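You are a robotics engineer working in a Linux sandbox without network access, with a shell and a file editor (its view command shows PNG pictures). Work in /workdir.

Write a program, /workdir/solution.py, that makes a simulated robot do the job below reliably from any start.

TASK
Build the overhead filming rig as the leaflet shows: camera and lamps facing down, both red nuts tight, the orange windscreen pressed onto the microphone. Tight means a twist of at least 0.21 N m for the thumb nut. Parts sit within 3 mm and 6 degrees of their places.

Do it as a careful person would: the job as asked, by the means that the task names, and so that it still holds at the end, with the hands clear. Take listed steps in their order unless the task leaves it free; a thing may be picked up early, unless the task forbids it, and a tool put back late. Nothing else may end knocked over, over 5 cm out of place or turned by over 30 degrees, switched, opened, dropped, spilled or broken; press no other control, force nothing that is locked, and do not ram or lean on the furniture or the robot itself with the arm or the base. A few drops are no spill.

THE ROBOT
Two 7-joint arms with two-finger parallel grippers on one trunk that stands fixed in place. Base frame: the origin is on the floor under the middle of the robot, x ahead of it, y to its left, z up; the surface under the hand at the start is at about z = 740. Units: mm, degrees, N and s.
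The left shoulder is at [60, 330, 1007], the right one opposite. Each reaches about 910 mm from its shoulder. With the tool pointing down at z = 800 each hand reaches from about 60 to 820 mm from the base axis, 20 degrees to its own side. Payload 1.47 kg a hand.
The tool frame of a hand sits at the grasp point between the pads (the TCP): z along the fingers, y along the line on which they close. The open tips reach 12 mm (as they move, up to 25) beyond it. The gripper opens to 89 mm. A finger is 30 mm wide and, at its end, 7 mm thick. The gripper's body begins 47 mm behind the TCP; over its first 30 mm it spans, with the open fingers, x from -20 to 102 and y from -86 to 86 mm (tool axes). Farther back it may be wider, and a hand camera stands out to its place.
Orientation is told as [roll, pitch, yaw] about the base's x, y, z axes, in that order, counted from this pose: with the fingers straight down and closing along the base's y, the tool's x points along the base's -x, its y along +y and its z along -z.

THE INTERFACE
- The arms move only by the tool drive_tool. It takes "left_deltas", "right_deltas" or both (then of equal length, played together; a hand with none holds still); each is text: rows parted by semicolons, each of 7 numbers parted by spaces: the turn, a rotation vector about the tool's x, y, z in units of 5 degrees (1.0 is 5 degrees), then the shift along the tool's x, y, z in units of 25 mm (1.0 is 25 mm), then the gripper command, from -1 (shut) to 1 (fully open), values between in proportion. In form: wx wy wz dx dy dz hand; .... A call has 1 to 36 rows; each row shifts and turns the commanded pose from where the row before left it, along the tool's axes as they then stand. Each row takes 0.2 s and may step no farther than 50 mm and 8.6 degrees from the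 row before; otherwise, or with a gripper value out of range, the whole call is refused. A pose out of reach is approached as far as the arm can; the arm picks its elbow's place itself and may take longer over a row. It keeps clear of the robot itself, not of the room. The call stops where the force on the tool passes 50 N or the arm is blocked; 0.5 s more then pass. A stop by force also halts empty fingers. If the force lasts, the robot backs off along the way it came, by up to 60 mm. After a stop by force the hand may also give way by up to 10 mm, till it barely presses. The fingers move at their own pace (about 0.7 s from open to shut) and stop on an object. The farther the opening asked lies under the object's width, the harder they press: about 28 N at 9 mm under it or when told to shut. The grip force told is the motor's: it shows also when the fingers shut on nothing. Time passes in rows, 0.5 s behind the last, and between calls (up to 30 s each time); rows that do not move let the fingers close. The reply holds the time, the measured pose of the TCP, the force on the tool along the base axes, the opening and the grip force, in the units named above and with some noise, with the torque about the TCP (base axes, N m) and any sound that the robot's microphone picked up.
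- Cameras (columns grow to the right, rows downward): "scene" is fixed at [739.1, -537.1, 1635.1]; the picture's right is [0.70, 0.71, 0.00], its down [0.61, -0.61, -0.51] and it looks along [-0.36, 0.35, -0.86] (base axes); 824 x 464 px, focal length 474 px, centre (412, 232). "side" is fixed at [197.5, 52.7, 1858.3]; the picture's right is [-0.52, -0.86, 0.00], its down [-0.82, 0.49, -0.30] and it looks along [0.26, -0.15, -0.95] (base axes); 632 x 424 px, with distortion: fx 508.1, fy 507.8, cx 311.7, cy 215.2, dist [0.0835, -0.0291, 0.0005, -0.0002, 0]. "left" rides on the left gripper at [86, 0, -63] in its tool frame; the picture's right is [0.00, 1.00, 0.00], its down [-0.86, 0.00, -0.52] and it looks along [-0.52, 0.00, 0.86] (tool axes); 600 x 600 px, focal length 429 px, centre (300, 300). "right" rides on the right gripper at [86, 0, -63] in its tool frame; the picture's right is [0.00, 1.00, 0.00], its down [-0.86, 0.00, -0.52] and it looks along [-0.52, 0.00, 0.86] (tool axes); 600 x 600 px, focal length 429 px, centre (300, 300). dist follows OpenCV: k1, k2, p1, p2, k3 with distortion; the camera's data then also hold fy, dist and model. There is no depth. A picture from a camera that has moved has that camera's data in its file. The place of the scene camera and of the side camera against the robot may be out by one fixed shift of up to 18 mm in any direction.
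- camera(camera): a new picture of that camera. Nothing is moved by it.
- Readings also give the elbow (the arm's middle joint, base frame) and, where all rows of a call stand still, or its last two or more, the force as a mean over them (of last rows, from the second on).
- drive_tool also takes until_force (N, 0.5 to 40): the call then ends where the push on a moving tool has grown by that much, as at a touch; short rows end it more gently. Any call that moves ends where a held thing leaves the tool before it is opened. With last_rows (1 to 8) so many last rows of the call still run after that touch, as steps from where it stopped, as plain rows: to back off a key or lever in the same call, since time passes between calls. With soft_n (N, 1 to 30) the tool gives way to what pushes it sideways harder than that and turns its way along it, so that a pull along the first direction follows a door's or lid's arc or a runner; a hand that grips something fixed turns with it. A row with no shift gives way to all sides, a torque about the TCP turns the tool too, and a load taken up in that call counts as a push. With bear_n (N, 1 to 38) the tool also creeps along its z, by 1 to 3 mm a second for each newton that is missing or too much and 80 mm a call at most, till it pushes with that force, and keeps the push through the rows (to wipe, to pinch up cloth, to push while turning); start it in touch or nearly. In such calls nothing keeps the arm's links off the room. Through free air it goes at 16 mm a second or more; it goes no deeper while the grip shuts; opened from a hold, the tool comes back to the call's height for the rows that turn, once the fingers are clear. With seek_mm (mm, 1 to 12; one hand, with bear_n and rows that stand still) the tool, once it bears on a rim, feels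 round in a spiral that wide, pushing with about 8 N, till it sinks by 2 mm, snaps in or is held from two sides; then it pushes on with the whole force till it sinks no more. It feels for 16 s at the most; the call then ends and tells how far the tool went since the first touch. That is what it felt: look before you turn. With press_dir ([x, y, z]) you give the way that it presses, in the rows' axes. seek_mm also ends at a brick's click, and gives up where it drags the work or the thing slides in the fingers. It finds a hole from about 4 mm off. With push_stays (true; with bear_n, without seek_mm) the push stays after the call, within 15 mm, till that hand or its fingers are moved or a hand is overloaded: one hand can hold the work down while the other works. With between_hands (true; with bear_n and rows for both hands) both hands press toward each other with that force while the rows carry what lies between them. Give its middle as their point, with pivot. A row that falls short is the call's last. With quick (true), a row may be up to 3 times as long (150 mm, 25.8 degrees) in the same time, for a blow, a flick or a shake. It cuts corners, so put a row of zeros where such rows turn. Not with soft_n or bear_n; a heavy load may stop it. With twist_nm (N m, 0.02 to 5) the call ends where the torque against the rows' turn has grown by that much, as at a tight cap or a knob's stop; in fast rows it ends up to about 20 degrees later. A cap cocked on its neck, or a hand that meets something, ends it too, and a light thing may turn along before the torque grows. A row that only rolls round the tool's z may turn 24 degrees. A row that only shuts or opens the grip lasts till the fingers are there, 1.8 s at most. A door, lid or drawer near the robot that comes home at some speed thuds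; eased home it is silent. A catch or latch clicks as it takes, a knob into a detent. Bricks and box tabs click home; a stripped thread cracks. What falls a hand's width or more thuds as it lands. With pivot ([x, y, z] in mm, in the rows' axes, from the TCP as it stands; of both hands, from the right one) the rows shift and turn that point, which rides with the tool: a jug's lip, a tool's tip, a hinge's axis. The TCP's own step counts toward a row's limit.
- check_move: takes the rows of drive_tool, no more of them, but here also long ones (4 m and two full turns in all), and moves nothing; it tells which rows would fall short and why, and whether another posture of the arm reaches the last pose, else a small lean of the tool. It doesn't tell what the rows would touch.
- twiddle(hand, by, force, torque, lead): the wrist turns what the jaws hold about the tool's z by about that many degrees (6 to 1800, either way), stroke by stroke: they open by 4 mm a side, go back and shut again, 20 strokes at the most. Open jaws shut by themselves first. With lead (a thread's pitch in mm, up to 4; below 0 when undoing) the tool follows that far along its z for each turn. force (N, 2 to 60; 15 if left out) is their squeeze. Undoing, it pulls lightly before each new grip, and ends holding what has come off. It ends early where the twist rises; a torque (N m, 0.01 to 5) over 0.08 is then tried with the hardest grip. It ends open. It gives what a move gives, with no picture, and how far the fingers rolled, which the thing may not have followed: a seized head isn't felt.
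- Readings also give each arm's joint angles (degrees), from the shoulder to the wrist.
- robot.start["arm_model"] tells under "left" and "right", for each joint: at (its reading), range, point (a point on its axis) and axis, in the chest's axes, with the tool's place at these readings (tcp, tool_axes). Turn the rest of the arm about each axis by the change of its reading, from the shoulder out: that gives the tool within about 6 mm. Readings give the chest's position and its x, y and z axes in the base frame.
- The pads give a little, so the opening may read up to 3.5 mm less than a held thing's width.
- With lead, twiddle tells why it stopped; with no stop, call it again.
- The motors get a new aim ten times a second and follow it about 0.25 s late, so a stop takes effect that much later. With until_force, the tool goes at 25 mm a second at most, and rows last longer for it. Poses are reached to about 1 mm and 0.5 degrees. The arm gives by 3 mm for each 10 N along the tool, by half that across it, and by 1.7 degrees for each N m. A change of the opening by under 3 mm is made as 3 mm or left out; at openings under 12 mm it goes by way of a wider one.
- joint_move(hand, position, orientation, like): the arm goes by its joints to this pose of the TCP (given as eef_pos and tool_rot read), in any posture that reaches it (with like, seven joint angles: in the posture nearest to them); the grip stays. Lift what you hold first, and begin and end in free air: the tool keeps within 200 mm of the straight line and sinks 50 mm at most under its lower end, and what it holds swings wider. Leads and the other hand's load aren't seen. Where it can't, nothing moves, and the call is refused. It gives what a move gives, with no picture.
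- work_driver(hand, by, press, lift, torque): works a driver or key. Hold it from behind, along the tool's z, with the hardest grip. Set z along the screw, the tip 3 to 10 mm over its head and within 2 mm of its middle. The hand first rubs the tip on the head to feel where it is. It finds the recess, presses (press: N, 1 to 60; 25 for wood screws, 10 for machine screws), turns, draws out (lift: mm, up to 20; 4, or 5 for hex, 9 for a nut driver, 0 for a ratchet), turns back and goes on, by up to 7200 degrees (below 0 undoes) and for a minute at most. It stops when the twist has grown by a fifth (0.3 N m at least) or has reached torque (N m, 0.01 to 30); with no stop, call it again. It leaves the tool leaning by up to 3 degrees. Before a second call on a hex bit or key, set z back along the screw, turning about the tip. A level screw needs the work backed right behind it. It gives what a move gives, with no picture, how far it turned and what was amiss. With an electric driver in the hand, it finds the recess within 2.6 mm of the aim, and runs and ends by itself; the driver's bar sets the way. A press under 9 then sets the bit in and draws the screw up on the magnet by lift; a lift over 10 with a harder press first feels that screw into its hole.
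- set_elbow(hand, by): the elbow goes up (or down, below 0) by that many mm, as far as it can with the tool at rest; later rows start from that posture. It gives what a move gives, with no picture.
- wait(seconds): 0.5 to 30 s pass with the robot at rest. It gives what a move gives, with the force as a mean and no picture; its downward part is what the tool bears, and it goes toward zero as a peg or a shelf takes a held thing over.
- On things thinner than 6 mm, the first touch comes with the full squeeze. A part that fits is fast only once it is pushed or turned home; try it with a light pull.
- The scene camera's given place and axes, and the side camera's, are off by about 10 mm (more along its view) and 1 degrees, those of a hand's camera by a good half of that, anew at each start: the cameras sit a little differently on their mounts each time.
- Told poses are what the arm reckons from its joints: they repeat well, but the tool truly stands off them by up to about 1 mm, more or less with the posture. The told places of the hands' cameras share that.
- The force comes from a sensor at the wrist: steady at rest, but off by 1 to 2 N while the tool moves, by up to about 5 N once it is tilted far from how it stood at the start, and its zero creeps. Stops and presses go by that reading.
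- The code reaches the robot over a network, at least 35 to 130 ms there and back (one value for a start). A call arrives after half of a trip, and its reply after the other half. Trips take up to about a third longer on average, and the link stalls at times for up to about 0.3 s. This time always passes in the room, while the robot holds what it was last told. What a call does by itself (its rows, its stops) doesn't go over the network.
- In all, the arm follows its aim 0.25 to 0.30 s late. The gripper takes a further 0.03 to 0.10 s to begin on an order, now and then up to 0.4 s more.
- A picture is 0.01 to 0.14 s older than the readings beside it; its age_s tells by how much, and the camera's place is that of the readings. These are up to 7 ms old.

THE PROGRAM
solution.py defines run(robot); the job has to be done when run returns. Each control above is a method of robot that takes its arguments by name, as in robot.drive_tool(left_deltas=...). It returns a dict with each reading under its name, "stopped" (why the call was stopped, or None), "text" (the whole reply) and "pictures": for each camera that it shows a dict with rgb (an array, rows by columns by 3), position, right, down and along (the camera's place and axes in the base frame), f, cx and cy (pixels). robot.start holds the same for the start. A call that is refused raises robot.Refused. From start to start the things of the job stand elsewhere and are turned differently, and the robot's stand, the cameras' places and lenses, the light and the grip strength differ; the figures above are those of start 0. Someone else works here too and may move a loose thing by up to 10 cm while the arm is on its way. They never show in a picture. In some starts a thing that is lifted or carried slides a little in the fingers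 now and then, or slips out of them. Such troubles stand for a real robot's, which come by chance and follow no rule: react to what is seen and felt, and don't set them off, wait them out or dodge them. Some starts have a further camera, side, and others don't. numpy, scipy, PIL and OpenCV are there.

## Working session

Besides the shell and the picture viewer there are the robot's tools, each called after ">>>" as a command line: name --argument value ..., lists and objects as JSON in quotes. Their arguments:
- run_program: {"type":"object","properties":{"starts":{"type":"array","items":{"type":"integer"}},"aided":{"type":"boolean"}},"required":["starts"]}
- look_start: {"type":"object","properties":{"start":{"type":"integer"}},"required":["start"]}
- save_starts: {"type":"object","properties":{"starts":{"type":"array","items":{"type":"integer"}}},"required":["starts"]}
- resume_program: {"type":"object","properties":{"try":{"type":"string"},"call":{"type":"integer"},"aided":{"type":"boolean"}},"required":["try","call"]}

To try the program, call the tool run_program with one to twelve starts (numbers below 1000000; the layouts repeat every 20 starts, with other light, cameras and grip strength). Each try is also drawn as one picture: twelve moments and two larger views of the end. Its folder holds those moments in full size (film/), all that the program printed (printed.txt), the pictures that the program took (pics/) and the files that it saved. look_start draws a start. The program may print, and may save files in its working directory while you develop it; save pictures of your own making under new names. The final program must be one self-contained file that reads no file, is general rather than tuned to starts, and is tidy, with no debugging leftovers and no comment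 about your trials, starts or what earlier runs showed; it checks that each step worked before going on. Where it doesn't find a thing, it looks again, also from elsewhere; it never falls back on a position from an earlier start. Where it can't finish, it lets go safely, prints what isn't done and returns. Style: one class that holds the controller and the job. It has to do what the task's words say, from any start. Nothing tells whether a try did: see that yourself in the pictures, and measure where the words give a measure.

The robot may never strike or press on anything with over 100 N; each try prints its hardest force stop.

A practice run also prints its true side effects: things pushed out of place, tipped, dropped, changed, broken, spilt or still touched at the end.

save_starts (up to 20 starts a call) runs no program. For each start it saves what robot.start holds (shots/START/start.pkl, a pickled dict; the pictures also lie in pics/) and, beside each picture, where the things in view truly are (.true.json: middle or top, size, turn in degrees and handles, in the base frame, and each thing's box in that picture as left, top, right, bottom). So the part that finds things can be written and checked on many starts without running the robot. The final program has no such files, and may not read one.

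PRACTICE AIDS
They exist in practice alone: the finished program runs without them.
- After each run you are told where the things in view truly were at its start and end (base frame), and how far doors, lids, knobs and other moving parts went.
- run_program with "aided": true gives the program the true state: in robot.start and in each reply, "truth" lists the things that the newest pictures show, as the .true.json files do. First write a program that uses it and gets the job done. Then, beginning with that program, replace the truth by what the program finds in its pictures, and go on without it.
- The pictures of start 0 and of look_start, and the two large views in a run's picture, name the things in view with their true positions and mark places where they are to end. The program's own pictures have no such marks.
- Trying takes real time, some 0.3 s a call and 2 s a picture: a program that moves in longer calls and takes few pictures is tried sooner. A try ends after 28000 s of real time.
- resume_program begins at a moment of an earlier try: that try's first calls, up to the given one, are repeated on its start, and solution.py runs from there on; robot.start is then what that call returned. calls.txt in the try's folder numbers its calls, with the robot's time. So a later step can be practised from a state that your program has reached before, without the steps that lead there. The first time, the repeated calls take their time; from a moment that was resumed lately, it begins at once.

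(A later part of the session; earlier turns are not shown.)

View /workdir/v/o.png

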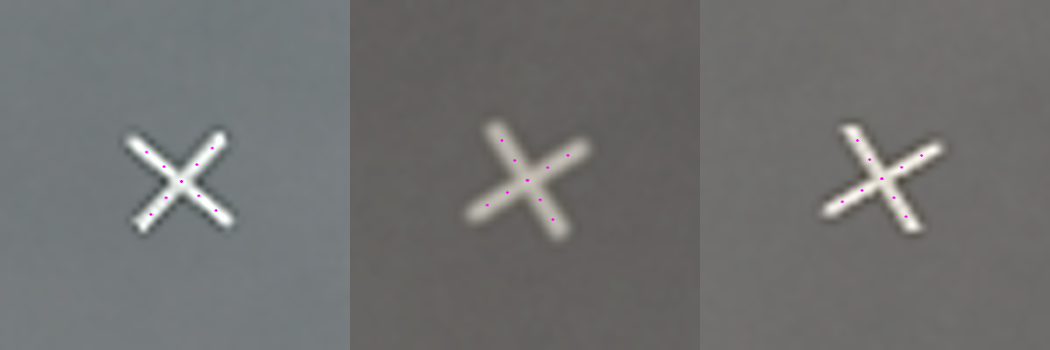

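>>> run_program --starts '[26,100,101,102,103,104,105,107,108,109,110,111]' --aided true

```text
start 26: the program ran to its end; ended at 799 s after 493 calls; force stops 0; side effects: none; picture: runs/029_start26/film.png
truly, at the start (base frame, mm): filming plate middle [543.0, -92.0, 764.0], turned 1.0 degrees; camera bridge middle [628.0, 309.0, 763.0], turned -30.0 degrees; square post middle [667.0, 167.0, 833.0], turned -94.0 degrees; lamp diffuser middle [541.0, -275.0, 756.0], turned -89.0 degrees; puck lamp middle [646.0, -273.0, 764.0], turned -89.0 degrees; square post middle [663.0, 102.0, 833.0], turned -94.0 degrees; lamp diffuser middle [543.0, -350.0, 756.0], turned -89.0 degrees; puck lamp middle [648.0, -348.0, 764.0], turned -89.0 degrees; video camera middle [442.0, -297.0, 765.0], turned -89.0 degrees; camera battery middle [444.0, -412.0, 759.0], turned -89.0 degrees; sound recorder middle [597.0, -424.0, 770.0], turned 1.0 degrees; microphone middle [573.0, 108.0, 784.0], turned -94.0 degrees; thumb nut middle [442.0, 186.0, 752.0], turned -94.0 degrees; thumb nut middle [438.0, 118.0, 752.0], turned -94.0 degrees; microphone windscreen middle [527.0, 176.0, 761.0], turned -94.0 degrees; camera tray middle [548.0, -350.0, 748.0], turned -89.0 degrees
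truly, at the end (base frame, mm): filming plate middle [543.0, -92.0, 764.0], turned 1.0 degrees; camera bridge middle [542.0, -67.0, 924.0], turned -179.0 degrees; square post middle [418.0, -68.0, 845.0], turned -91.0 degrees; lamp diffuser middle [613.0, -66.0, 920.0], turned -98.0 degrees; puck lamp middle [614.0, -65.0, 937.0], turned -30.0 degrees; square post middle [667.0, -65.0, 845.0], turned -90.0 degrees; lamp diffuser middle [473.0, -67.0, 920.0], turned -72.0 degrees; puck lamp middle [473.0, -66.0, 937.0], turned -52.0 degrees; video camera middle [543.0, -66.0, 933.0], turned -179.0 degrees; camera battery middle [543.0, -66.0, 957.0], turned 1.0 degrees; sound recorder middle [449.0, -163.0, 782.0], turned 1.0 degrees; microphone middle [644.0, -160.0, 796.0], turned -179.0 degrees; thumb nut middle [418.0, -67.0, 932.0], turned -91.0 degrees; thumb nut middle [667.0, -64.0, 932.0], turned -48.0 degrees; microphone windscreen middle [644.0, -160.0, 836.0], turned -124.0 degrees; camera tray middle [548.0, -350.0, 748.0], turned -89.0 degrees
The rig is built.

start 100: the program ran to its end; ended at 800 s after 492 calls; force stops 0; side effects: none; picture: runs/029_start100/film.png
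truly, at the start (base frame, mm): filming plate middle [450.0, -28.0, 764.0], turned -176.0 degrees; camera bridge middle [477.0, 367.0, 757.0], turned 1.0 degrees; square post middle [519.0, 210.0, 833.0], turned -89.0 degrees; lamp diffuser middle [383.0, -296.0, 756.0], turned -85.0 degrees; puck lamp middle [488.0, -287.0, 764.0], turned -85.0 degrees; square post middle [521.0, 145.0, 833.0], turned -89.0 degrees; lamp diffuser middle [390.0, -371.0, 756.0], turned -85.0 degrees; puck lamp middle [494.0, -362.0, 764.0], turned -85.0 degrees; video camera middle [285.0, -324.0, 765.0], turned -85.0 degrees; camera battery middle [295.0, -439.0, 759.0], turned -85.0 degrees; sound recorder middle [449.0, -441.0, 770.0], turned 5.0 degrees; microphone middle [431.0, 143.0, 784.0], turned -89.0 degrees; thumb nut middle [294.0, 210.0, 752.0], turned -89.0 degrees; thumb nut middle [296.0, 142.0, 752.0], turned -89.0 degrees; microphone windscreen middle [379.0, 207.0, 761.0], turned -89.0 degrees; camera tray middle [395.0, -370.0, 748.0], turned -85.0 degrees
truly, at the end (base frame, mm): filming plate middle [450.0, -28.0, 764.0], turned -176.0 degrees; camera bridge middle [452.0, -55.0, 924.0], turned -176.0 degrees; square post middle [328.0, -62.0, 845.0], turned -87.0 degrees; lamp diffuser middle [523.0, -49.0, 920.0], turned -51.0 degrees; puck lamp middle [524.0, -49.0, 937.0], turned -141.0 degrees; square post middle [577.0, -45.0, 845.0], turned -87.0 degrees; lamp diffuser middle [383.0, -60.0, 920.0], turned -109.0 degrees; puck lamp middle [383.0, -60.0, 937.0], turned 40.0 degrees; video camera middle [453.0, -55.0, 933.0], turned 3.0 degrees; camera battery middle [452.0, -55.0, 957.0], turned 4.0 degrees; sound recorder middle [541.0, 48.0,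 782.0], turned 4.0 degrees; microphone middle [346.0, 35.0, 796.0], turned 19.0 degrees; thumb nut middle [328.0, -63.0, 932.0], turned -60.0 degrees; thumb nut middle [577.0, -45.0, 932.0], turned 82.0 degrees; microphone windscreen middle [346.0, 35.0, 836.0], turned 18.0 degrees; camera tray middle [394.0, -370.0, 748.0], turned -85.0 degrees
The rig is built.

start 101: the program ran to its end; ended at 795 s after 489 calls; force stops 0; side effects: none; picture: runs/029_start101/film.png
truly, at the start (base frame, mm): filming plate middle [535.0, 109.0, 764.0], turned -6.0 degrees; camera bridge middle [489.0, 567.0, 761.0], turned -40.0 degrees; square post middle [648.0, 418.0, 833.0], turned -89.0 degrees; lamp diffuser middle [544.0, -87.0, 756.0], turned -88.0 degrees; puck lamp middle [649.0, -84.0, 764.0], turned -88.0 degrees; square post middle [649.0, 353.0, 833.0], turned -89.0 degrees; lamp diffuser middle [546.0, -162.0, 756.0], turned -88.0 degrees; puck lamp middle [651.0, -159.0, 764.0], turned -88.0 degrees; video camera middle [445.0, -110.0, 765.0], turned -88.0 degrees; camera battery middle [448.0, -225.0, 759.0], turned -88.0 degrees; sound recorder middle [601.0, -236.0, 770.0], turned 2.0 degrees; microphone middle [559.0, 351.0, 784.0], turned -89.0 degrees; thumb nut middle [423.0, 418.0, 752.0], turned -89.0 degrees; thumb nut middle [424.0, 350.0, 752.0], turned -89.0 degrees; microphone windscreen middle [508.0, 415.0, 761.0], turned -89.0 degrees; camera tray middle [551.0, -162.0, 748.0], turned -88.0 degrees
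truly, at the end (base frame, mm): filming plate middle [535.0, 109.0, 764.0], turned -6.0 degrees; camera bridge middle [537.0, 135.0, 924.0], turned 174.0 degrees; square post middle [413.0, 148.0, 845.0], turned 172.0 degrees; lamp diffuser middle [607.0, 128.0, 920.0], turned -140.0 degrees; puck lamp middle [608.0, 129.0, 937.0], turned -110.0 degrees; square post middle [662.0, 121.0, 845.0], turned 173.0 degrees; lamp diffuser middle [468.0, 142.0, 920.0], turned -155.0 degrees; puck lamp middle [469.0, 143.0, 937.0], turned -110.0 degrees; video camera middle [538.0, 135.0, 933.0], turned 174.0 degrees; camera battery middle [538.0, 135.0, 957.0], turned 174.0 degrees; sound recorder middle [433.0, 50.0, 782.0], turned -6.0 degrees; microphone middle [627.0, 29.0, 796.0], turned -126.0 degrees; thumb nut middle [413.0, 148.0, 932.0], turned 163.0 degrees; thumb nut middle [662.0, 121.0, 932.0], turned 146.0 degrees; microphone windscreen middle [627.0, 29.0, 836.0], turned 84.0 degrees; frame tray middle [537.0, 435.0, 754.0], turned -89.0 degrees
The rig is built.

start 102: the program ran to its end; ended at 810 s after 503 calls; force stops 0; side effects: none; picture: runs/029_start102/film.png
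truly, at the start (base frame, mm): filming plate middle [574.0, 115.0, 764.0], turned 83.0 degrees; camera bridge middle [566.0, 500.0, 764.0], turned -1.0 degrees; square post middle [675.0, 414.0, 833.0], turned -91.0 degrees; lamp diffuser middle [554.0, -131.0, 756.0], turned -91.0 degrees; puck lamp middle [659.0, -133.0, 764.0], turned -91.0 degrees; square post middle [675.0, 349.0, 833.0], turned -91.0 degrees; lamp diffuser middle [553.0, -206.0, 756.0], turned -91.0 degrees; puck lamp middle [658.0, -208.0, 764.0], turned -91.0 degrees; video camera middle [454.0, -150.0, 765.0], turned -91.0 degrees; camera battery middle [452.0, -265.0, 759.0], turned -91.0 degrees; sound recorder middle [605.0, -282.0, 770.0], turned -1.0 degrees; microphone middle [585.0, 350.0, 784.0], turned -91.0 degrees; thumb nut middle [450.0, 421.0, 752.0], turned -91.0 degrees; thumb nut middle [450.0, 353.0, 752.0], turned -91.0 degrees; microphone windscreen middle [535.0, 415.0, 761.0], turned -91.0 degrees; camera tray middle [558.0, -206.0, 748.0], turned -91.0 degrees
truly, at the end (base frame, mm): filming plate middle [574.0, 115.0, 764.0], turned 83.0 degrees; camera bridge middle [550.0, 119.0, 924.0], turned -97.0 degrees; square post middle [533.0, -5.0, 845.0], turned 171.0 degrees; lamp diffuser middle [559.0, 189.0, 920.0], turned -4.0 degrees; puck lamp middle [559.0, 189.0, 937.0], turned -115.0 degrees; square post middle [565.0, 243.0, 845.0], turned -99.0 degrees; lamp diffuser middle [540.0, 50.0, 920.0], turned -24.0 degrees; puck lamp middle [541.0, 50.0, 937.0], turned -54.0 degrees; video camera middle [550.0, 120.0, 933.0], turned -97.0 degrees; camera battery middle [550.0, 120.0, 957.0], turned -98.0 degrees; sound recorder middle [631.0, 12.0, 782.0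], turned 82.0 degrees; microphone middle [656.0, 205.0, 796.0], turned 127.0 degrees; thumb nut middle [533.0, -5.0, 932.0], turned -145.0 degrees; thumb nut middle [565.0, 243.0, 932.0], turned 95.0 degrees; microphone windscreen middle [656.0, 205.0, 836.0], turned -114.0 degrees; frame tray middle [566.0, 435.0, 754.0], turned -91.0 degrees
The rig is built.

start 103: the program ran to its end; ended at 1229 s after 641 calls; force stops 0; side effects: none; picture: runs/029_start103/film.png
truly, at the start (base frame, mm): filming plate middle [633.0, 75.0, 764.0], turned -178.0 degrees; camera bridge middle [496.0, 448.0, 764.0], turned -10.0 degrees; square post middle [542.0, 342.0, 833.0], turned -91.0 degrees; lamp diffuser middle [451.0, -206.0, 756.0], turned -90.0 degrees; puck lamp middle [556.0, -206.0, 764.0], turned -90.0 degrees; square post middle [541.0, 277.0, 833.0], turned -91.0 degrees; lamp diffuser middle [451.0, -281.0, 756.0], turned -90.0 degrees; puck lamp middle [556.0, -281.0, 764.0], turned -90.0 degrees; video camera middle [351.0, -227.0, 765.0], turned -90.0 degrees; camera battery middle [351.0, -342.0, 759.0], turned -90.0 degrees; sound recorder middle [504.0, -356.0, 770.0], turned 0.0 degrees; microphone middle [451.0, 278.0, 784.0], turned -91.0 degrees; thumb nut middle [317.0, 350.0, 752.0], turned -91.0 degrees; thumb nut middle [316.0, 282.0, 752.0], turned -91.0 degrees; microphone windscreen middle [402.0, 344.0, 761.0], turned -91.0 degrees; camera tray middle [456.0, -281.0, 748.0], turned -90.0 degrees
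truly, at the end (base frame, mm): filming plate middle [633.0, 75.0, 764.0], turned -178.0 degrees; camera bridge middle [635.0, 50.0, 924.0], turned -177.0 degrees; square post middle [510.0, 45.0, 845.0], turned -88.0 degrees; lamp diffuser middle [705.0, 54.0, 920.0], turned -28.0 degrees; puck lamp middle [705.0, 54.0, 937.0], turned -134.0 degrees; square post middle [759.0, 55.0, 845.0], turned 1.0 degrees; lamp diffuser middle [565.0, 46.0, 920.0], turned -41.0 degrees; puck lamp middle [565.0, 47.0, 937.0], turned -116.0 degrees; video camera middle [635.0, 49.0, 933.0], turned 3.0 degrees; camera battery middle [635.0, 49.0, 957.0], turned 3.0 degrees; sound recorder middle [726.0, 149.0, 782.0], turned 2.0 degrees; microphone middle [530.0, 141.0, 796.0], turned -145.0 degrees; thumb nut middle [510.0, 45.0, 932.0], turned -146.0 degrees; thumb nut middle [759.0, 55.0, 932.0], turned 16.0 degrees; microphone windscreen middle [530.0, 141.0, 836.0], turned -87.0 degrees; frame tray middle [433.0, 363.0, 754.0], turned -91.0 degrees
The rig is built.

start 104: the program ran to its end; ended at 808 s after 490 calls; force stops 0; side effects: none; picture: runs/029_start104/film.png
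truly, at the start (base frame, mm): filming plate middle [451.0, -71.0, 764.0], turned -11.0 degrees; camera bridge middle [449.0, 328.0, 764.0], turned -11.0 degrees; square post middle [565.0, 232.0, 833.0], turned -84.0 degrees; lamp diffuser middle [446.0, -269.0, 756.0], turned -91.0 degrees; puck lamp middle [551.0, -271.0, 764.0], turned -91.0 degrees; square post middle [572.0, 167.0, 833.0], turned -84.0 degrees; lamp diffuser middle [445.0, -344.0, 756.0], turned -91.0 degrees; puck lamp middle [550.0, -346.0, 764.0], turned -91.0 degrees; video camera middle [346.0, -287.0, 765.0], turned -91.0 degrees; camera battery middle [344.0, -402.0, 759.0], turned -91.0 degrees; sound recorder middle [497.0, -420.0, 770.0], turned -1.0 degrees; microphone middle [482.0, 158.0, 784.0], turned -84.0 degrees; thumb nut middle [341.0, 214.0, 752.0], turned -84.0 degrees; thumb nut middle [348.0, 146.0, 752.0], turned -84.0 degrees; microphone windscreen middle [426.0, 217.0, 761.0], turned -84.0 degrees; camera tray middle [450.0, -344.0, 748.0], turned -91.0 degrees
truly, at the end (base frame, mm): filming plate middle [451.0, -71.0, 764.0], turned -11.0 degrees; camera bridge middle [456.0, -47.0, 924.0], turned 169.0 degrees; square post middle [333.0, -22.0, 845.0], turned 168.0 degrees; lamp diffuser middle [525.0, -61.0, 920.0], turned 4.0 degrees; puck lamp middle [526.0, -60.0, 937.0], turned 168.0 degrees; square post middle [578.0, -70.0, 845.0], turned -103.0 degrees; lamp diffuser middle [388.0, -32.0, 920.0], turned 161.0 degrees; puck lamp middle [387.0, -32.0, 937.0], turned -128.0 degrees; video camera middle [457.0, -46.0, 933.0], turned -11.0 degrees; camera battery middle [457.0, -46.0, 957.0], turned -11.0 degrees; sound recorder middle [344.0, -121.0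, 782.0], turned -11.0 degrees; microphone middle [536.0, -159.0, 796.0], turned -55.0 degrees; thumb nut middle [333.0, -22.0, 932.0], turned -122.0 degrees; thumb nut middle [578.0, -70.0, 932.0], turned 67.0 degrees; microphone windscreen middle [536.0, -159.0, 836.0], turned 86.0 degrees; camera tray middle [450.0, -344.0, 748.0], turned -91.0 degrees
The rig is built.

start 105: the program ran to its end; ended at 949 s after 591 calls; force stops 0; side effects: none; picture: runs/029_start105/film.png
truly, at the start (base frame, mm): filming plate middle [501.0, 27.0, 764.0], turned -97.0 degrees; camera bridge middle [556.0, 458.0, 761.0], turned 158.0 degrees; square post middle [605.0, 308.0, 833.0], turned -91.0 degrees; lamp diffuser middle [495.0, -235.0, 756.0], turned -87.0 degrees; puck lamp middle [600.0, -229.0, 764.0], turned -87.0 degrees; square post middle [604.0, 243.0, 833.0], turned -91.0 degrees; lamp diffuser middle [499.0, -309.0, 756.0], turned -87.0 degrees; puck lamp middle [604.0, -304.0, 764.0], turned -87.0 degrees; video camera middle [396.0, -259.0, 765.0], turned -87.0 degrees; camera battery middle [402.0, -374.0, 759.0], turned -87.0 degrees; sound recorder middle [556.0, -382.0, 770.0], turned 3.0 degrees; microphone middle [514.0, 245.0, 784.0], turned -91.0 degrees; thumb nut middle [380.0, 318.0, 752.0], turned -91.0 degrees; thumb nut middle [379.0, 250.0, 752.0], turned -91.0 degrees; microphone windscreen middle [465.0, 311.0, 761.0], turned -91.0 degrees; camera tray middle [504.0, -309.0, 748.0], turned -87.0 degrees
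truly, at the end (base frame, mm): filming plate middle [501.0, 27.0, 764.0], turned -97.0 degrees; camera bridge middle [526.0, 24.0, 924.0], turned 83.0 degrees; square post middle [510.0, -101.0, 845.0], turned 172.0 degrees; lamp diffuser middle [535.0, 94.0, 920.0], turned 25.0 degrees; puck lamp middle [536.0, 94.0, 937.0], turned -154.0 degrees; square post middle [542.0, 148.0, 845.0], turned 171.0 degrees; lamp diffuser middle [518.0, -45.0, 920.0], turned -109.0 degrees; puck lamp middle [519.0, -45.0, 937.0], turned -51.0 degrees; video camera middle [527.0, 24.0, 933.0], turned -97.0 degrees; camera battery middle [527.0, 24.0, 957.0], turned 83.0 degrees; sound recorder middle [444.0, 130.0, 782.0], turned 83.0 degrees; microphone middle [419.0, -63.0, 796.0], turned -36.0 degrees; thumb nut middle [510.0, -101.0, 932.0], turned -148.0 degrees; thumb nut middle [542.0, 148.0, 932.0], turned 4.0 degrees; microphone windscreen middle [419.0, -63.0, 836.0], turned -113.0 degrees; frame tray middle [496.0, 330.0, 754.0], turned -92.0 degrees
Trying again, as the post slipped in the fingers.
Trying again, as the fingers missed the post.
Trying again, as the bridge slipped in the fingers.
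The rig is built.

start 107: the program ran to its end; ended at 915 s after 515 calls; force stops 0; side effects: none; picture: runs/029_start107/film.png
truly, at the start (base frame, mm): filming plate middle [448.0, 49.0, 764.0], turned -91.0 degrees; camera bridge middle [547.0, 449.0, 762.0], turned 178.0 degrees; square post middle [579.0, 351.0, 833.0], turned -100.0 degrees; lamp diffuser middle [444.0, -201.0, 756.0], turned -90.0 degrees; puck lamp middle [549.0, -201.0, 764.0], turned -90.0 degrees; square post middle [567.0, 287.0, 833.0], turned -100.0 degrees; lamp diffuser middle [444.0, -276.0, 756.0], turned -90.0 degrees; puck lamp middle [549.0, -276.0, 764.0], turned -90.0 degrees; video camera middle [344.0, -221.0, 765.0], turned -90.0 degrees; camera battery middle [344.0, -336.0, 759.0], turned -90.0 degrees; sound recorder middle [497.0, -351.0, 770.0], turned 0.0 degrees; microphone middle [478.0, 304.0, 784.0], turned -100.0 degrees; thumb nut middle [358.0, 397.0, 752.0], turned -100.0 degrees; thumb nut middle [346.0, 330.0, 752.0], turned -100.0 degrees; microphone windscreen middle [441.0, 377.0, 761.0], turned -100.0 degrees; camera tray middle [449.0, -276.0, 748.0], turned -90.0 degrees
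truly, at the end (base frame, mm): filming plate middle [448.0, 49.0, 764.0], turned -91.0 degrees; camera bridge middle [475.0, 48.0, 924.0], turned 89.0 degrees; square post middle [471.0, -76.0, 845.0], turned 178.0 degrees; lamp diffuser middle [475.0, 118.0, 920.0], turned 84.0 degrees; puck lamp middle [476.0, 119.0, 937.0], turned -60.0 degrees; square post middle [476.0, 174.0, 845.0], turned 177.0 degrees; lamp diffuser middle [473.0, -21.0, 920.0], turned 88.0 degrees; puck lamp middle [474.0, -22.0, 937.0], turned -2.0 degrees; video camera middle [475.0, 48.0, 933.0], turned -91.0 degrees; camera battery middle [476.0, 48.0, 957.0], turned -91.0 degrees; sound recorder middle [380.0, 146.0, 782.0], turned 89.0 degrees; microphone middle [376.0, -49.0, 796.0], turned -89.0 degrees; thumb nut middle [472.0, -76.0, 932.0], turned -161.0 degrees; thumb nut middle [476.0, 174.0, 932.0], turned -102.0 degrees; microphone windscreen middle [376.0, -49.0, 836.0], turned -163.0 degrees; frame tray middle [474.0, 391.0, 754.0], turned -100.0 degrees
The rig is built.

start 108: the program ran to its end; ended at 805 s after 495 calls; force stops 0; side effects: none; picture: runs/029_start108/film.png
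truly, at the start (base frame, mm): filming plate middle [629.0, -72.0, 764.0], turned -93.0 degrees; camera bridge middle [552.0, 353.0, 761.0], turned 1.0 degrees; square post middle [709.0, 211.0, 833.0], turned -89.0 degrees; lamp diffuser middle [599.0, -314.0, 756.0], turned -88.0 degrees; puck lamp middle [704.0, -312.0, 764.0], turned -88.0 degrees; square post middle [710.0, 146.0, 833.0], turned -89.0 degrees; lamp diffuser middle [601.0, -389.0, 756.0], turned -88.0 degrees; puck lamp middle [706.0, -387.0, 764.0], turned -88.0 degrees; video camera middle [499.0, -337.0, 765.0], turned -88.0 degrees; camera battery middle [502.0, -452.0, 759.0], turned -88.0 degrees; sound recorder middle [656.0, -463.0, 770.0], turned 2.0 degrees; microphone middle [620.0, 144.0, 784.0], turned -89.0 degrees; thumb nut middle [484.0, 211.0, 752.0], turned -89.0 degrees; thumb nut middle [485.0, 143.0, 752.0], turned -89.0 degrees; microphone windscreen middle [569.0, 208.0, 761.0], turned -89.0 degrees; frame tray middle [598.0, 229.0, 754.0], turned -89.0 degrees
truly, at the end (base frame, mm): filming plate middle [629.0, -72.0, 764.0], turned -93.0 degrees; camera bridge middle [655.0, -74.0, 924.0], turned -93.0 degrees; square post middle [648.0, -198.0, 845.0], turned -3.0 degrees; lamp diffuser middle [658.0, -3.0, 920.0], turned 28.0 degrees; puck lamp middle [659.0, -3.0, 937.0], turned -93.0 degrees; square post middle [660.0, 51.0, 845.0], turned -94.0 degrees; lamp diffuser middle [652.0, -144.0, 920.0], turned 170.0 degrees; puck lamp middle [651.0, -144.0, 937.0], turned -77.0 degrees; video camera middle [655.0, -73.0, 933.0], turned 87.0 degrees; camera battery middle [655.0, -73.0, 957.0], turned 87.0 degrees; sound recorder middle [564.0, 26.0, 782.0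], turned 87.0 degrees; microphone middle [554.0, -169.0, 796.0], turned -88.0 degrees; thumb nut middle [648.0, -198.0, 932.0], turned -105.0 degrees; thumb nut middle [660.0, 51.0, 932.0], turned -105.0 degrees; microphone windscreen middle [554.0, -169.0, 836.0], turned 176.0 degrees; camera tray middle [606.0, -389.0, 748.0], turned -88.0 degrees
The rig is built.

start 109: the program ran to its end; ended at 823 s after 507 calls; force stops 0; side effects: none; picture: runs/029_start109/film.png
truly, at the start (base frame, mm): filming plate middle [444.0, 19.0, 764.0], turned -88.0 degrees; camera bridge middle [467.0, 441.0, 762.0], turned -157.0 degrees; square post middle [525.0, 301.0, 833.0], turned -92.0 degrees; lamp diffuser middle [403.0, -218.0, 756.0], turned -90.0 degrees; puck lamp middle [508.0, -218.0, 764.0], turned -90.0 degrees; square post middle [522.0, 236.0, 833.0], turned -92.0 degrees; lamp diffuser middle [403.0, -293.0, 756.0], turned -90.0 degrees; puck lamp middle [508.0, -293.0, 764.0], turned -90.0 degrees; video camera middle [303.0, -238.0, 765.0], turned -90.0 degrees; camera battery middle [303.0, -353.0, 759.0], turned -90.0 degrees; sound recorder middle [456.0, -368.0, 770.0], turned 0.0 degrees; microphone middle [432.0, 240.0, 784.0], turned -92.0 degrees; thumb nut middle [300.0, 315.0, 752.0], turned -92.0 degrees; thumb nut middle [298.0, 247.0, 752.0], turned -92.0 degrees; microphone windscreen middle [385.0, 307.0, 761.0], turned -92.0 degrees; camera tray middle [408.0, -293.0, 748.0], turned -90.0 degrees
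truly, at the end (base frame, mm): filming plate middle [444.0, 19.0, 764.0], turned -88.0 degrees; camera bridge middle [470.0, 20.0, 925.0], turned -88.0 degrees; square post middle [466.0, 144.0, 845.0], turned -179.0 degrees; lamp diffuser middle [472.0, -50.0, 921.0], turned -58.0 degrees; puck lamp middle [472.0, -49.0, 937.0], turned -58.0 degrees; square post middle [473.0, -105.0, 845.0], turned 1.0 degrees; lamp diffuser middle [468.0, 90.0, 921.0], turned -118.0 degrees; puck lamp middle [468.0, 91.0, 937.0], turned 167.0 degrees; video camera middle [470.0, 19.0, 933.0], turned -88.0 degrees; camera battery middle [471.0, 19.0, 957.0], turned -88.0 degrees; sound recorder middle [371.0, 113.0, 782.0], turned 91.0 degrees; microphone middle [377.0, -83.0, 796.0], turned 168.0 degrees; thumb nut middle [467.0, 144.0, 932.0], turned 22.0 degrees; thumb nut middle [474.0, -104.0, 932.0], turned 56.0 degrees; microphone windscreen middle [377.0, -83.0, 836.0], turned 135.0 degrees; frame tray middle [416.0, 325.0, 754.0], turned -92.0 degrees
The rig is built.

start 110: the program ran to its end; ended at 951 s after 550 calls; force stops 0; side effects: none; picture: runs/029_start110/film.png
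truly, at the start (base frame, mm): filming plate middle [624.0, 115.0, 764.0], turned -179.0 degrees; camera bridge middle [586.0, 502.0, 764.0], turned -9.0 degrees; square post middle [599.0, 378.0, 833.0], turned -92.0 degrees; lamp diffuser middle [487.0, -187.0, 756.0], turned -87.0 degrees; puck lamp middle [592.0, -182.0, 764.0], turned -87.0 degrees; square post middle [597.0, 313.0, 833.0], turned -92.0 degrees; lamp diffuser middle [491.0, -262.0, 756.0], turned -87.0 degrees; puck lamp middle [596.0, -257.0, 764.0], turned -87.0 degrees; video camera middle [388.0, -211.0, 765.0], turned -87.0 degrees; camera battery middle [393.0, -326.0, 759.0], turned -87.0 degrees; sound recorder middle [547.0, -334.0, 770.0], turned 3.0 degrees; microphone middle [507.0, 317.0, 784.0], turned -92.0 degrees; thumb nut middle [375.0, 392.0, 752.0], turned -92.0 degrees; thumb nut middle [372.0, 324.0, 752.0], turned -92.0 degrees; microphone windscreen middle [459.0, 384.0, 761.0], turned -92.0 degrees; camera tray middle [496.0, -262.0, 748.0], turned -87.0 degrees
truly, at the end (base frame, mm): filming plate middle [624.0, 115.0, 764.0], turned -179.0 degrees; camera bridge middle [624.0, 90.0, 924.0], turned -178.0 degrees; square post middle [499.0, 87.0, 845.0], turned 180.0 degrees; lamp diffuser middle [695.0, 91.0, 920.0], turned -10.0 degrees; puck lamp middle [696.0, 91.0, 937.0], turned -11.0 degrees; square post middle [749.0, 92.0, 845.0], turned -89.0 degrees; lamp diffuser middle [555.0, 88.0, 920.0], turned -41.0 degrees; puck lamp middle [555.0, 89.0, 937.0], turned -57.0 degrees; video camera middle [625.0, 90.0, 933.0], turned 2.0 degrees; camera battery middle [625.0, 90.0, 957.0], turned 2.0 degrees; sound recorder middle [717.0, 187.0, 782.0],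 turned 1.0 degrees; microphone middle [522.0, 183.0, 796.0], turned -30.0 degrees; thumb nut middle [499.0, 87.0, 932.0], turned -165.0 degrees; thumb nut middle [749.0, 92.0, 932.0], turned 162.0 degrees; microphone windscreen middle [522.0, 183.0, 836.0], turned -152.0 degrees; frame tray middle [490.0, 402.0, 754.0], turned -92.0 degrees
The rig is built.

start 111: the program ran to its end; ended at 961 s after 582 calls; force stops 0; side effects: none; picture: runs/029_start111/film.png
truly, at the start (base frame, mm): filming plate middle [526.0, 63.0, 764.0], turned -89.0 degrees; camera bridge middle [678.0, 382.0, 757.0], turned -94.0 degrees; square post middle [606.0, 396.0, 833.0], turned -94.0 degrees; lamp diffuser middle [501.0, -195.0, 756.0], turned -89.0 degrees; puck lamp middle [606.0, -194.0, 764.0], turned -89.0 degrees; square post middle [602.0, 331.0, 833.0], turned -94.0 degrees; lamp diffuser middle [502.0, -270.0, 756.0], turned -89.0 degrees; puck lamp middle [607.0, -269.0, 764.0], turned -89.0 degrees; video camera middle [402.0, -217.0, 765.0], turned -89.0 degrees; camera battery middle [403.0, -332.0, 759.0], turned -89.0 degrees; sound recorder middle [556.0, -344.0, 770.0], turned 1.0 degrees; microphone middle [512.0, 337.0, 784.0], turned -94.0 degrees; thumb nut middle [382.0, 415.0, 752.0], turned -94.0 degrees; thumb nut middle [378.0, 347.0, 752.0], turned -94.0 degrees; microphone windscreen middle [467.0, 405.0, 761.0], turned -94.0 degrees; camera tray middle [507.0, -270.0, 748.0], turned -89.0 degrees
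truly, at the end (base frame, mm): filming plate middle [526.0, 63.0, 764.0], turned -89.0 degrees; camera bridge middle [551.0, 63.0, 924.0], turned -89.0 degrees; square post middle [549.0, 188.0, 845.0], turned -91.0 degrees; lamp diffuser middle [553.0, -6.0, 920.0], turned -28.0 degrees; puck lamp middle [554.0, -6.0, 937.0], turned -101.0 degrees; square post middle [554.0, -62.0, 845.0], turned -90.0 degrees; lamp diffuser middle [549.0, 134.0, 920.0], turned -117.0 degrees; puck lamp middle [550.0, 134.0, 937.0], turned -8.0 degrees; video camera middle [552.0, 64.0, 933.0], turned -89.0 degrees; camera battery middle [552.0, 64.0, 957.0], turned 91.0 degrees; sound recorder middle [454.0, 156.0, 782.0], turned 91.0 degrees; microphone middle [458.0, -38.0, 796.0], turned -177.0 degrees; thumb nut middle [549.0, 188.0, 932.0], turned 147.0 degrees; thumb nut middle [554.0, -62.0, 932.0], turned 180.0 degrees; microphone windscreen middle [458.0, -38.0, 836.0], turned 119.0 degrees; frame tray middle [498.0, 423.0, 754.0], turned -94.0 degrees
Trying again, as the post slipped in the fingers.
Trying again, as the fingers missed the post.
Trying again, as the lamp is no longer where it was.
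The rig is built.
```

```bash
cd /workdir; cat /tmp/t23.out; for s in 105 111; do echo == $s; dev/ls 029_start$s 170 | grep -B3 -A16 -m1 "DROP" ; done
```

```text
254
20:121mic 0.76 | 20:337nut 0.45+ | 20:361nut 0.46+ | 20:386nut 0.46+ | 20:412nut 0.44+ | 20:481nut 0.46+ | 20:506nut 0.48+ | 21:103mic 0.63 | 21:185win 0.63 | 21:231win 0.61 | 21:329pos MISS | 21:342pos MISS | 21:355pos MISS | 21:378pos MISS | 21:437pos 0.62 | 21:565nut 0.60 | 21:603nut 0.57 | 21:707nut 0.78 | 21:872dif 0.68 | 21:911dif 0.73 | 21:997lam 0.60 | 21:1071lam 0.51+ | 21:1128lam 0.55+ | 21:1190lam 0.49+ | 21:1243lam 0.47+ | 21:1273lam 0.53+ | 21:1298lam 0.54+ | 21:1351lam 0.52+ | 22:135win 0.73 | 23:125rec 0.60 | 23:165rec 0.65 | 23:343nut 0.73 | 23:605dif 0.71 | 23:643dif 0.82 | 23:704dif 0.85+ | 23:727dif 0.83+ | 23:796dif 0.86+ | 23:834dif 0.86+ | 24:116rec 0.58 | 24:157rec 0.65 | 24:279pos MISS | 24:292pos MISS | 24:377pos MISS | 24:390pos MISS | 24:498pos MISS | 27:90mic 0.67 | 27:127mic 0.62 | 27:165mic 0.79 | 27:263win 0.66 | 27:306win 0.67 | 27:346win 0.67 | 27:443pos MISS | 27:457pos 0.74 | 27:494pos 0.71 | 27:532pos 0.71 | 27:665nut 0.78 | 27:781nut 0.78 | 27:1374lam 0.70 | 28:144win 0.66 | 28:185win 0.72 | 28:285pos 0.79 | 29:143win 0.71 | 29:252pos MISS | 29:265pos MISS | 29:485pos MISS | 29:498pos MISS | 29:570pos MISS | 29:596pos MISS | 31:115rec 0.60 | 31:213pos MISS | 31:239pos 0.76 | 31:347nut 0.79 | 31:461nut 0.61+ | 31:474nut 0.57+ | 31:497nut 0.62+ | 31:520nut MISS | 31:574nut 0.60+ | 32:105mic 0.58 | 32:143mic 0.49 | 32:182mic 0.81 | 32:281win 0.74 | 32:377pos MISS | 32:429pos MISS | 32:442pos 0.72 | 32:481pos 0.72 | 32:520pos 0.64 | 32:721nut 0.56 | 32:759nut 0.60 | 32:800nut 0.77 | 32:930dif 0.91 BAD d177 l0 | 32:959dif 0.85 | 32:1029dif 0.91 | 32:1250lam 0.69 | 32:1290lam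 0.76 | 32:1363cam 0.75 | 32:1433bat 0.70 | 33:150win 0.62 | 33:221pos 0.62 | 33:258pos 0.65 | 33:297pos 0.63
== 105
== checkpoint 122 windscreen
PLAN post ('left', 'w', 20, 'tilt', 0) 0.1s
track post True [0.77, 0.75] [604.2 242.8 744.2] [  0.    0.2 178.2] moved [0.1 0.2 0. ] [0.  0.2 0.9] vs truth [-0.  -0.2  0.2] tilt 0/0
DROP the post slipped in the fingers held for 1.5 s
SETBACK the post slipped in the fingers
hold post 0.57 0.69 d[-3.8  0.  -2.5] r[-0.   2.2 -0.1] vs truth [ 1.7 -0.1 37. ] tilt 2/0
held 9.6 s
PLAN post ('left', 'w', 20, 'tilt', 0) 0.1s
track post True [0.4, 0.36] [604.9 243.  780.6] [ -0.    0.3 178.2] moved [-0.5  0.3 -0.1] [-0.1 -0.1  0.3] vs truth [ 1.4  0.  36.6] tilt 0/0
SETBACK the fingers missed the post
LIES post last seen [604.4 243.  869.6] [([605.0, 308.0, 833.0], 0), ([603.0, 243.0, 833.0], 0)]
track frame tray True [0.66, 0.66] [496.9 330.5 740.9] [  0.1   0.4 -91.5] moved [ 0.2 -0.2 -0. ] [0.1 0.4 0.1] vs truth [ -7.1 639.4   7.4] tilt 0/0
track camera tray False [0.0, 0.0] [ 504.2 -309.8  740.1] [ -0.   -0.  -87.2] moved [0. 0. 0.] [ 0. -0.  0.] vs truth [ 0.2 -0.8  0.1] tilt 0/0
spot post [0.74, 0.7, 0.74, 0.73, 0.13, 0.18, 0.25, 0.09, 0.11, 0.19] [603.4 243.  744.4] [-0.  -0.  -0.5] vs truth [0.4 0.  0.4] tilt 0/0
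spot post [0.74, 0.7, 0.74, 0.73, 0.13, 0.18, 0.25, 0.09, 0.11, 0.19] [603.6 243.9 744.4] [  0.1   0.4 -90.5] vs truth [0.4 0.4 0.4] tilt 0/0
EXAM 181 post [603.4 243.  744.4] True [0.75, 0.34] vs truth [0.1 0.2 0.1] tilt 0/0 24s
PLAN post ('left', 'w', 20, 'tilt', 0) 0.1s
track post True [0.74, 0.74] [603.3 243.  744.2] [  0.1   0.1 178.3] moved [ 0.1 -0.3  0. ] [ 0.1  0.1 -0. ] vs truth [0.1 0.1 0.2] tilt 0/0
hold post 0.64 0.68 d[ 1.1 -0.9  0. ] r[-0.4 -0.1  0.1] vs truth [-0.  -0.2  0.2] tilt 0/0
hold post 0.7 0.72 d[ 0.2  0.1 -0.2] r[ 0.   0.  -0.1] vs truth [0.8 0.3 0.4] tilt 0/0
== 111
== checkpoint 122 windscreen
PLAN post ('left', 'w', 20, 'tilt', 0) 0.1s
track post True [0.76, 0.76] [601.5 331.  744.4] [ -0.2   0.  -95.3] moved [ 0.2  0.1 -0.1] [-0.2  0.   0.1] vs truth [-0.3 -0.   0.4] tilt 0/0
DROP the post slipped in the fingers held for 1.4 s
SETBACK the post slipped in the fingers
hold post 0.59 0.73 d[-4.6  0.7  2.8] r[ 0.2  2.8 -0. ] vs truth [-0.2 -0.3 39.7] tilt 3/0
held 10.2 s
PLAN post ('left', 'w', 20, 'tilt', 0) 0.1s
track post True [0.37, 0.43] [600.6 335.2 780. ] [ -0.9   1.7 -95.3] moved [-1.9  4.   0.3] [-0.9  1.6  0. ] vs truth [-0.3  2.5 36. ] tilt 2/0
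SETBACK the fingers missed the post
LIES post last seen [601.7 332.5 869. ] [([606.0, 396.0, 833.0], 0), ([602.0, 330.0, 833.0], 0)]
track frame tray True [0.71, 0.71] [496.8 422.5 740.5] [ -0.    0.2 -93.6] moved [-0.3 -0.  -0.2] [-0.   0.2  0.1] vs truth [-1.2 -0.5  1. ] tilt 0/0
track camera tray False [0.0, 0.0] [ 507.2 -270.8  738.7] [ -0.   -0.  -89.1] moved [0. 0. 0.] [0. 0. 0.] vs truth [   9.2 -693.8   -7.3] tilt 0/0
spot post [0.79, 0.77, 0.8, 0.76, 0.14, 0.08, 0.2, 0.22, 0.17, 0.16] [600.9 330.2 743.7] [ 0.  0. -4.] vs truth [-1.1  0.2 -0.3] tilt 0/0
spot post [0.79, 0.77, 0.8, 0.76, 0.14, 0.08, 0.2, 0.22, 0.17, 0.16] [600.8 330.5 743.8] [ -0.    0.2 -93.9] vs truth [-1.2  0.3 -0.2] tilt 0/0
EXAM 181 post [600.9 330.2 743.7] True [0.8, 0.31] vs truth [-0.9  0.2 -0.1] tilt 0/0 26s
PLAN post ('left', 'w', 20, 'tilt', 0) 0.1s
track post True [0.78, 0.76] [601.4 330.2 743.8] [ -0.    0.1 176.1] moved [ 0.3  0.  -0.1] [-0.   0.1 -0.5] vs truth [-0.7  0.2 -0.2] tilt 0/0
hold post 0.68 0.74 d[ 1.4 -0.  -0.3] r[-0.1 -0.  -0. ] vs truth [-1.3 -0.  -0.2] tilt 0/0
hold post 0.62 0.64 d[ 0.2  0.4 -0. ] r[ 0.2 -0.2  0. ] vs truth [-1.6 -0.3 -0.8] tilt 0/0
```

```bash
cd /workdir; dev/cl 029_start105 122 158 210; echo; dev/ls 029_start105 170 | grep -B3 -A14 "DROP the bridge"
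```

```text
 #122 picture
SEAT windscreen -0.4 [0.54,0.55,0.56,0.53] vs truth [ 0.4 -0.6 0.4] tilt 0/0
== checkpoint 122 windscreen
PLAN post ('left','w',20,'tilt',0) 0.1s
 #123 l drive1 p[420.7,-65.1,892.8] [-0.3,0.6,82.3] e[-0. 0.6 -0.5] F[0.1,-0.1,-0.1] T[0.0,0.03,-0.03] w32.3
 #124 l joint p[604.4,242.6,1012.5] [0.3,0.2,177.5] e[0.3 0.1 0.3] F[-0.5,0.6,-0.4] T[-0.09,-0.07,-0.02] w32.3
 #125 l joint p[604.4,242.6,963.1] [-0.1,-0.1,177.3] e[0.3 0.1 0.9] F[0.1,0.3,-0.4] T[-0.06,0.01,-0.01] w32.3
 #127 picture
track post True [0.77,0.75] [604.2 242.8 744.2] [ 0. 0.2 178.2] moved [0.1 0.2 0. ] [0. 0.2 0.9] vs truth [-0. -0.2 0.2] tilt 0/0
 #128 l drive1 p[604.0,243.0,953.1] [-0.1,0.1,178.1] e[0.2 0.2 0.9] F[-0.1,0.5,-0.3] T[-0.08,-0.01,-0.01] w32.3
 #129 l drive11 {'until_force': 8} p[604.2,242.8,903.3] [-0.1,0.1,178.0] e[ 0.4 -0. 1.1] F[0.1,0.2,-0.2] T[-0.04,0.02,-0.02] w32.3
 #130 l drive3 {'until_force': 10} p[604.0,243.2,901.7] [-0.1,0.1,178.5] e[ 0.2 0.4 -0.5] F[0.1,-0.4,-0.2] T[0.05,0.02,-0.01] w32.3
 #131 l drive3 {'until_force': 10} p[603.3,242.6,899.6] [0.2,0.5,178.5] e[-0.5 -0.2 0.4] F[0.0,0.2,-0.6] T[-0.04,0.01,-0.01] w32.3
 #132 l drive3 {'until_force': 10} p[603.4,242.7,896.1] [-0.1,0.1,178.0] e[-0.4 -0.1 -0.1] F[-0.1,0.2,0.1] T[-0.03,-0.01,-0.02] w32.3
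 #133 l drive1 p[604.0,242.2,896.2] [-0.1,0.1,178.0] e[ 0.2 -0.6 -0. ] F[-0.1,0.1,0.1] T[0.01,0.0,-0.02] w19.9
 #134 l drive4 p[604.2,242.7,935.8] [-0.1,0.1,178.0] e[ 0.4 -0.1 -0.4] F[-0.1,0.2,-1.0] T[-0.06,0.03,-0.03] w7.6 STOP 4 : the held thing left the tool; the commanded pose is now the measured one
DROP the post slipped in the fingers held for 1.5 s
SETBACK the post slipped in the fingers
 #135 l wait {'seconds': 1.0} p[604.3,242.7,935.8] [-0.1,0.1,178.1] e[ 0.5 -0.1 -0.4] F[-0.1,0.3,-0.7] T[-0.07,0.01,-0.03] w7.6
 #136 l joint p[604.0,242.9,941.7] [-0.1,0.1,178.0] e[0.2 0.1 0.5] F[-0.1,0.4,-1.2] T[-0.07,0.0,-0.02] w7.6
 #138 picture
hold post 0.57 0.69 d[-3.8 0. -2.5] r[-0. 2.2 -0.1] vs truth [ 1.7 -0.1 37. ] tilt 2/0
 #139 l drive1 p[605.8,242.6,935.7] [0.1,-1.7,178.5] e[-0. -0.3 1.9] F[0.2,0.5,2.1] T[0.0,-0.06,-0.02] w7.6
 #140 l drive5 {'until_force': 10} p[607.3,243.3,935.2] [0.0,-1.9,178.1] e[ 1.5 0.4 26.4] F[0.1,0.0,-0.8] T[0.02,-0.03,-0.02] w7.6 STOP 2 : the force on the tool changed by as much as was asked; the commanded p
 #141 l drive8 {'until_force': 5} p[606.4,242.9,935.2] [0.1,-1.8,178.0] e[-0.9 -0.4 14. ] F[0.1,0.0,-0.4] T[-0.05,-0.05,-0.02] w7.6 STOP 4 : the force on the tool changed by as much as was asked; the commanded 
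held 9.6 s
 #142 l drive1 p[606.4,243.0,935.2] [0.1,-1.9,178.0] e[0. 0.1 0. ] F[-0.2,0.1,-0.7] T[-0.02,-0.01,-0.02] w19.5
 #143 l drive6 p[605.7,242.7,999.0] [0.1,-1.8,178.1] e[-0.7 -0.3 0.1] F[-0.2,0.1,-0.5] T[-0.02,-0.02,-0.03] w19.5
PLAN post ('left','w',20,'tilt',0) 0.1s
 #144 l drive1 p[605.9,242.5,999.3] [-0.2,-2.2,178.1] e[-0.5 -0.5 0.4] F[-0.4,-0.1,-0.4] T[0.01,-0.04,-0.02] w31.5
 #145 l joint p[604.0,242.6,998.2] [0.1,0.2,178.0] e[-0.4 -0.3 -0.6] F[0.4,0.6,-0.7] T[-0.1,0.06,-0.03] w31.5
 #147 picture
track post True [0.4,0.36] [604.9 243. 780.6] [ -0. 0.3 178.2] moved [-0.5 0.3 -0.1] [-0.1 -0.1 0.3] vs truth [ 1.4 0. 36.6] tilt 0/0
 #148 l drive1 p[604.1,243.0,989.3] [0.2,0.2,178.0] e[ 0. -0. 0.6] F[-0.3,0.1,-0.2] T[-0.03,-0.02,-0.02] w31.5
 #149 l drive11 {'until_force': 8} p[604.1,243.1,937.9] [0.1,0.2,178.0] e[ 0. 0.1 -0.7] F[-0.1,0.4,-0.4] T[-0.06,-0.01,-0.02] w31.5
 #150 l drive3 {'until_force': 10} p[604.1,242.8,939.2] [-0.2,0.5,178.5] e[ 0. -0.2 0.6] F[-0.1,0.2,-0.2] T[-0.03,0.0,-0.02] w31.5
 #151 l drive3 {'until_force': 10} p[604.0,243.7,935.4] [0.2,0.2,178.0] e[-0.1 0.7 -0.2] F[-0.2,0.3,-0.3] T[-0.05,-0.02,-0.01] w31.5
 #152 l drive3 {'until_force': 10} p[604.2,242.0,933.1] [0.2,0.2,178.0] e[ 0.1 -1. 0.5] F[0.0,0.2,-0.2] T[-0.03,0.01,-0.02] w31.5
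 #153 l drive1 p[604.4,242.3,933.0] [0.0,0.3,178.4] e[ 0.3 -0.7 0.4] F[-0.1,0.3,-0.1] T[-0.03,0.0,-0.02] w7.6
 #154 l drive1 p[604.5,242.3,933.0] [0.0,0.3,178.4] e[ 0.4 -0.7 0.4] F[0.0,0.1,-0.1] T[-0.01,0.0,-0.02] w31.5
 #155 l drive6 p[604.0,242.3,999.3] [0.0,0.4,178.4] e[-0.5 0. 0.2] F[0.3,0.4,-0.3] T[-0.07,0.05,-0.03] w31.5
SETBACK the fingers missed the post
 #156 l wait {'seconds': 1.0} p[604.0,242.3,998.9] [0.0,0.3,178.4] e[-0.5 0. -0.2] F[0.2,0.3,-0.3] T[-0.05,0.05,-0.03] w31.5
LIES post last seen [604.4 243. 869.6] [([605.0,308.0,833.0],0),([603.0,243.0,833.0],0)]
 #158 l drive1 p[604.0,242.3,998.9] [0.0,0.3,178.4] e[0. 0. 0.] F[0.0,0.3,-0.3] T[-0.05,0.02,-0.03] w88.8

== checkpoint 231 post
PLAN bridge ('left', 'w', 69, 'tilt', 0) 0.1s
track bridge True [0.86, 0.86] [556.7 457.4 752.7] [  8.9   3.5 157.5] moved [-0.6  0.1  0. ] [-0.2  0.1 -0.1] vs truth [ 0.8 -0.2  0.2] tilt 10/9
DROP the bridge slipped in the fingers held for 1.6 s
SETBACK the bridge slipped in the fingers
LIES bridge last seen [557.2 458.7 802.3] [([563.0, 456.0, 761.0], 10)]
track frame tray True [0.69, 0.7] [496.4 330.8 740.6] [ -0.2   0.4 -91.6] moved [-0.5  0.3 -0.2] [-0.3 -0.  -0.1] vs truth [0.5 0.7 1.1] tilt 0/0
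track camera tray False [0.0, 0.0] [ 504.2 -309.8  740.1] [ -0.   -0.  -87.2] moved [0. 0. 0.] [ 0. -0.  0.] vs truth [   8.2 -639.8   -5.9] tilt 0/0
spot bridge [0.79, 0.75, 0.79] [563.7 455.1 752.6] [  7.3   3.4 157.3] vs truth [0.7 0.4 0.1] tilt 8/10
spot bridge [0.79, 0.75, 0.79] [563.6 454.8 752.7] [ 11.3   3.4 157.3] vs truth [0.8 0.5 0.1] tilt 12/10
spot bridge [0.79, 0.75, 0.79] [564.2 456.  751.9] [ -3.5   3.2 157.4] vs truth [ 0.5 -0.2 -0.6] tilt 5/10
EXAM 270 bridge [563.7 455.1 752.6] True [0.79, 0.61] vs truth [0.4 0.4 0.1] tilt 10/10 4s
PLAN bridge ('left', 'w', 69, 'tilt', 0) 0.1s
track bridge True [0.85, 0.85] [563.2 454.7 753.1] [  9.1   3.6 157.3] moved [-0.2 -0.3  0.5] [-0.1 -0.  -0.1] vs truth [0.2 0.2 0.6] tilt 10/10
hold bridge 0.84 0.84 d[ 0.  -0.7  0.3] r[-0.4 -0.1  0.2] vs truth [-0.   0.2  0.8] tilt 10/10
hold bridge 0.72 0.73 d[ 0.  -0.1  0.1] r[ 0.  -0.   0.1] vs truth [0.4 0.5 0.7] tilt 0/0
track plate True [0.89, 0.89] [501.5  26.9 756.4] [  0.   -0.  -97.3] moved [-0.2  0.3  0.1] [ 0. -0. -0.] vs truth [ 0.5 -0.1  0.4] tilt 0/0
track post True [0.66, 0.65] [541.9 148.2 756. ] [-0.2  0.2 82.9] moved [-0.3  0.3 -0. ] [-0.1  0.  -0. ] vs truth [0.6 0.6 0. ] tilt 0/0
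```

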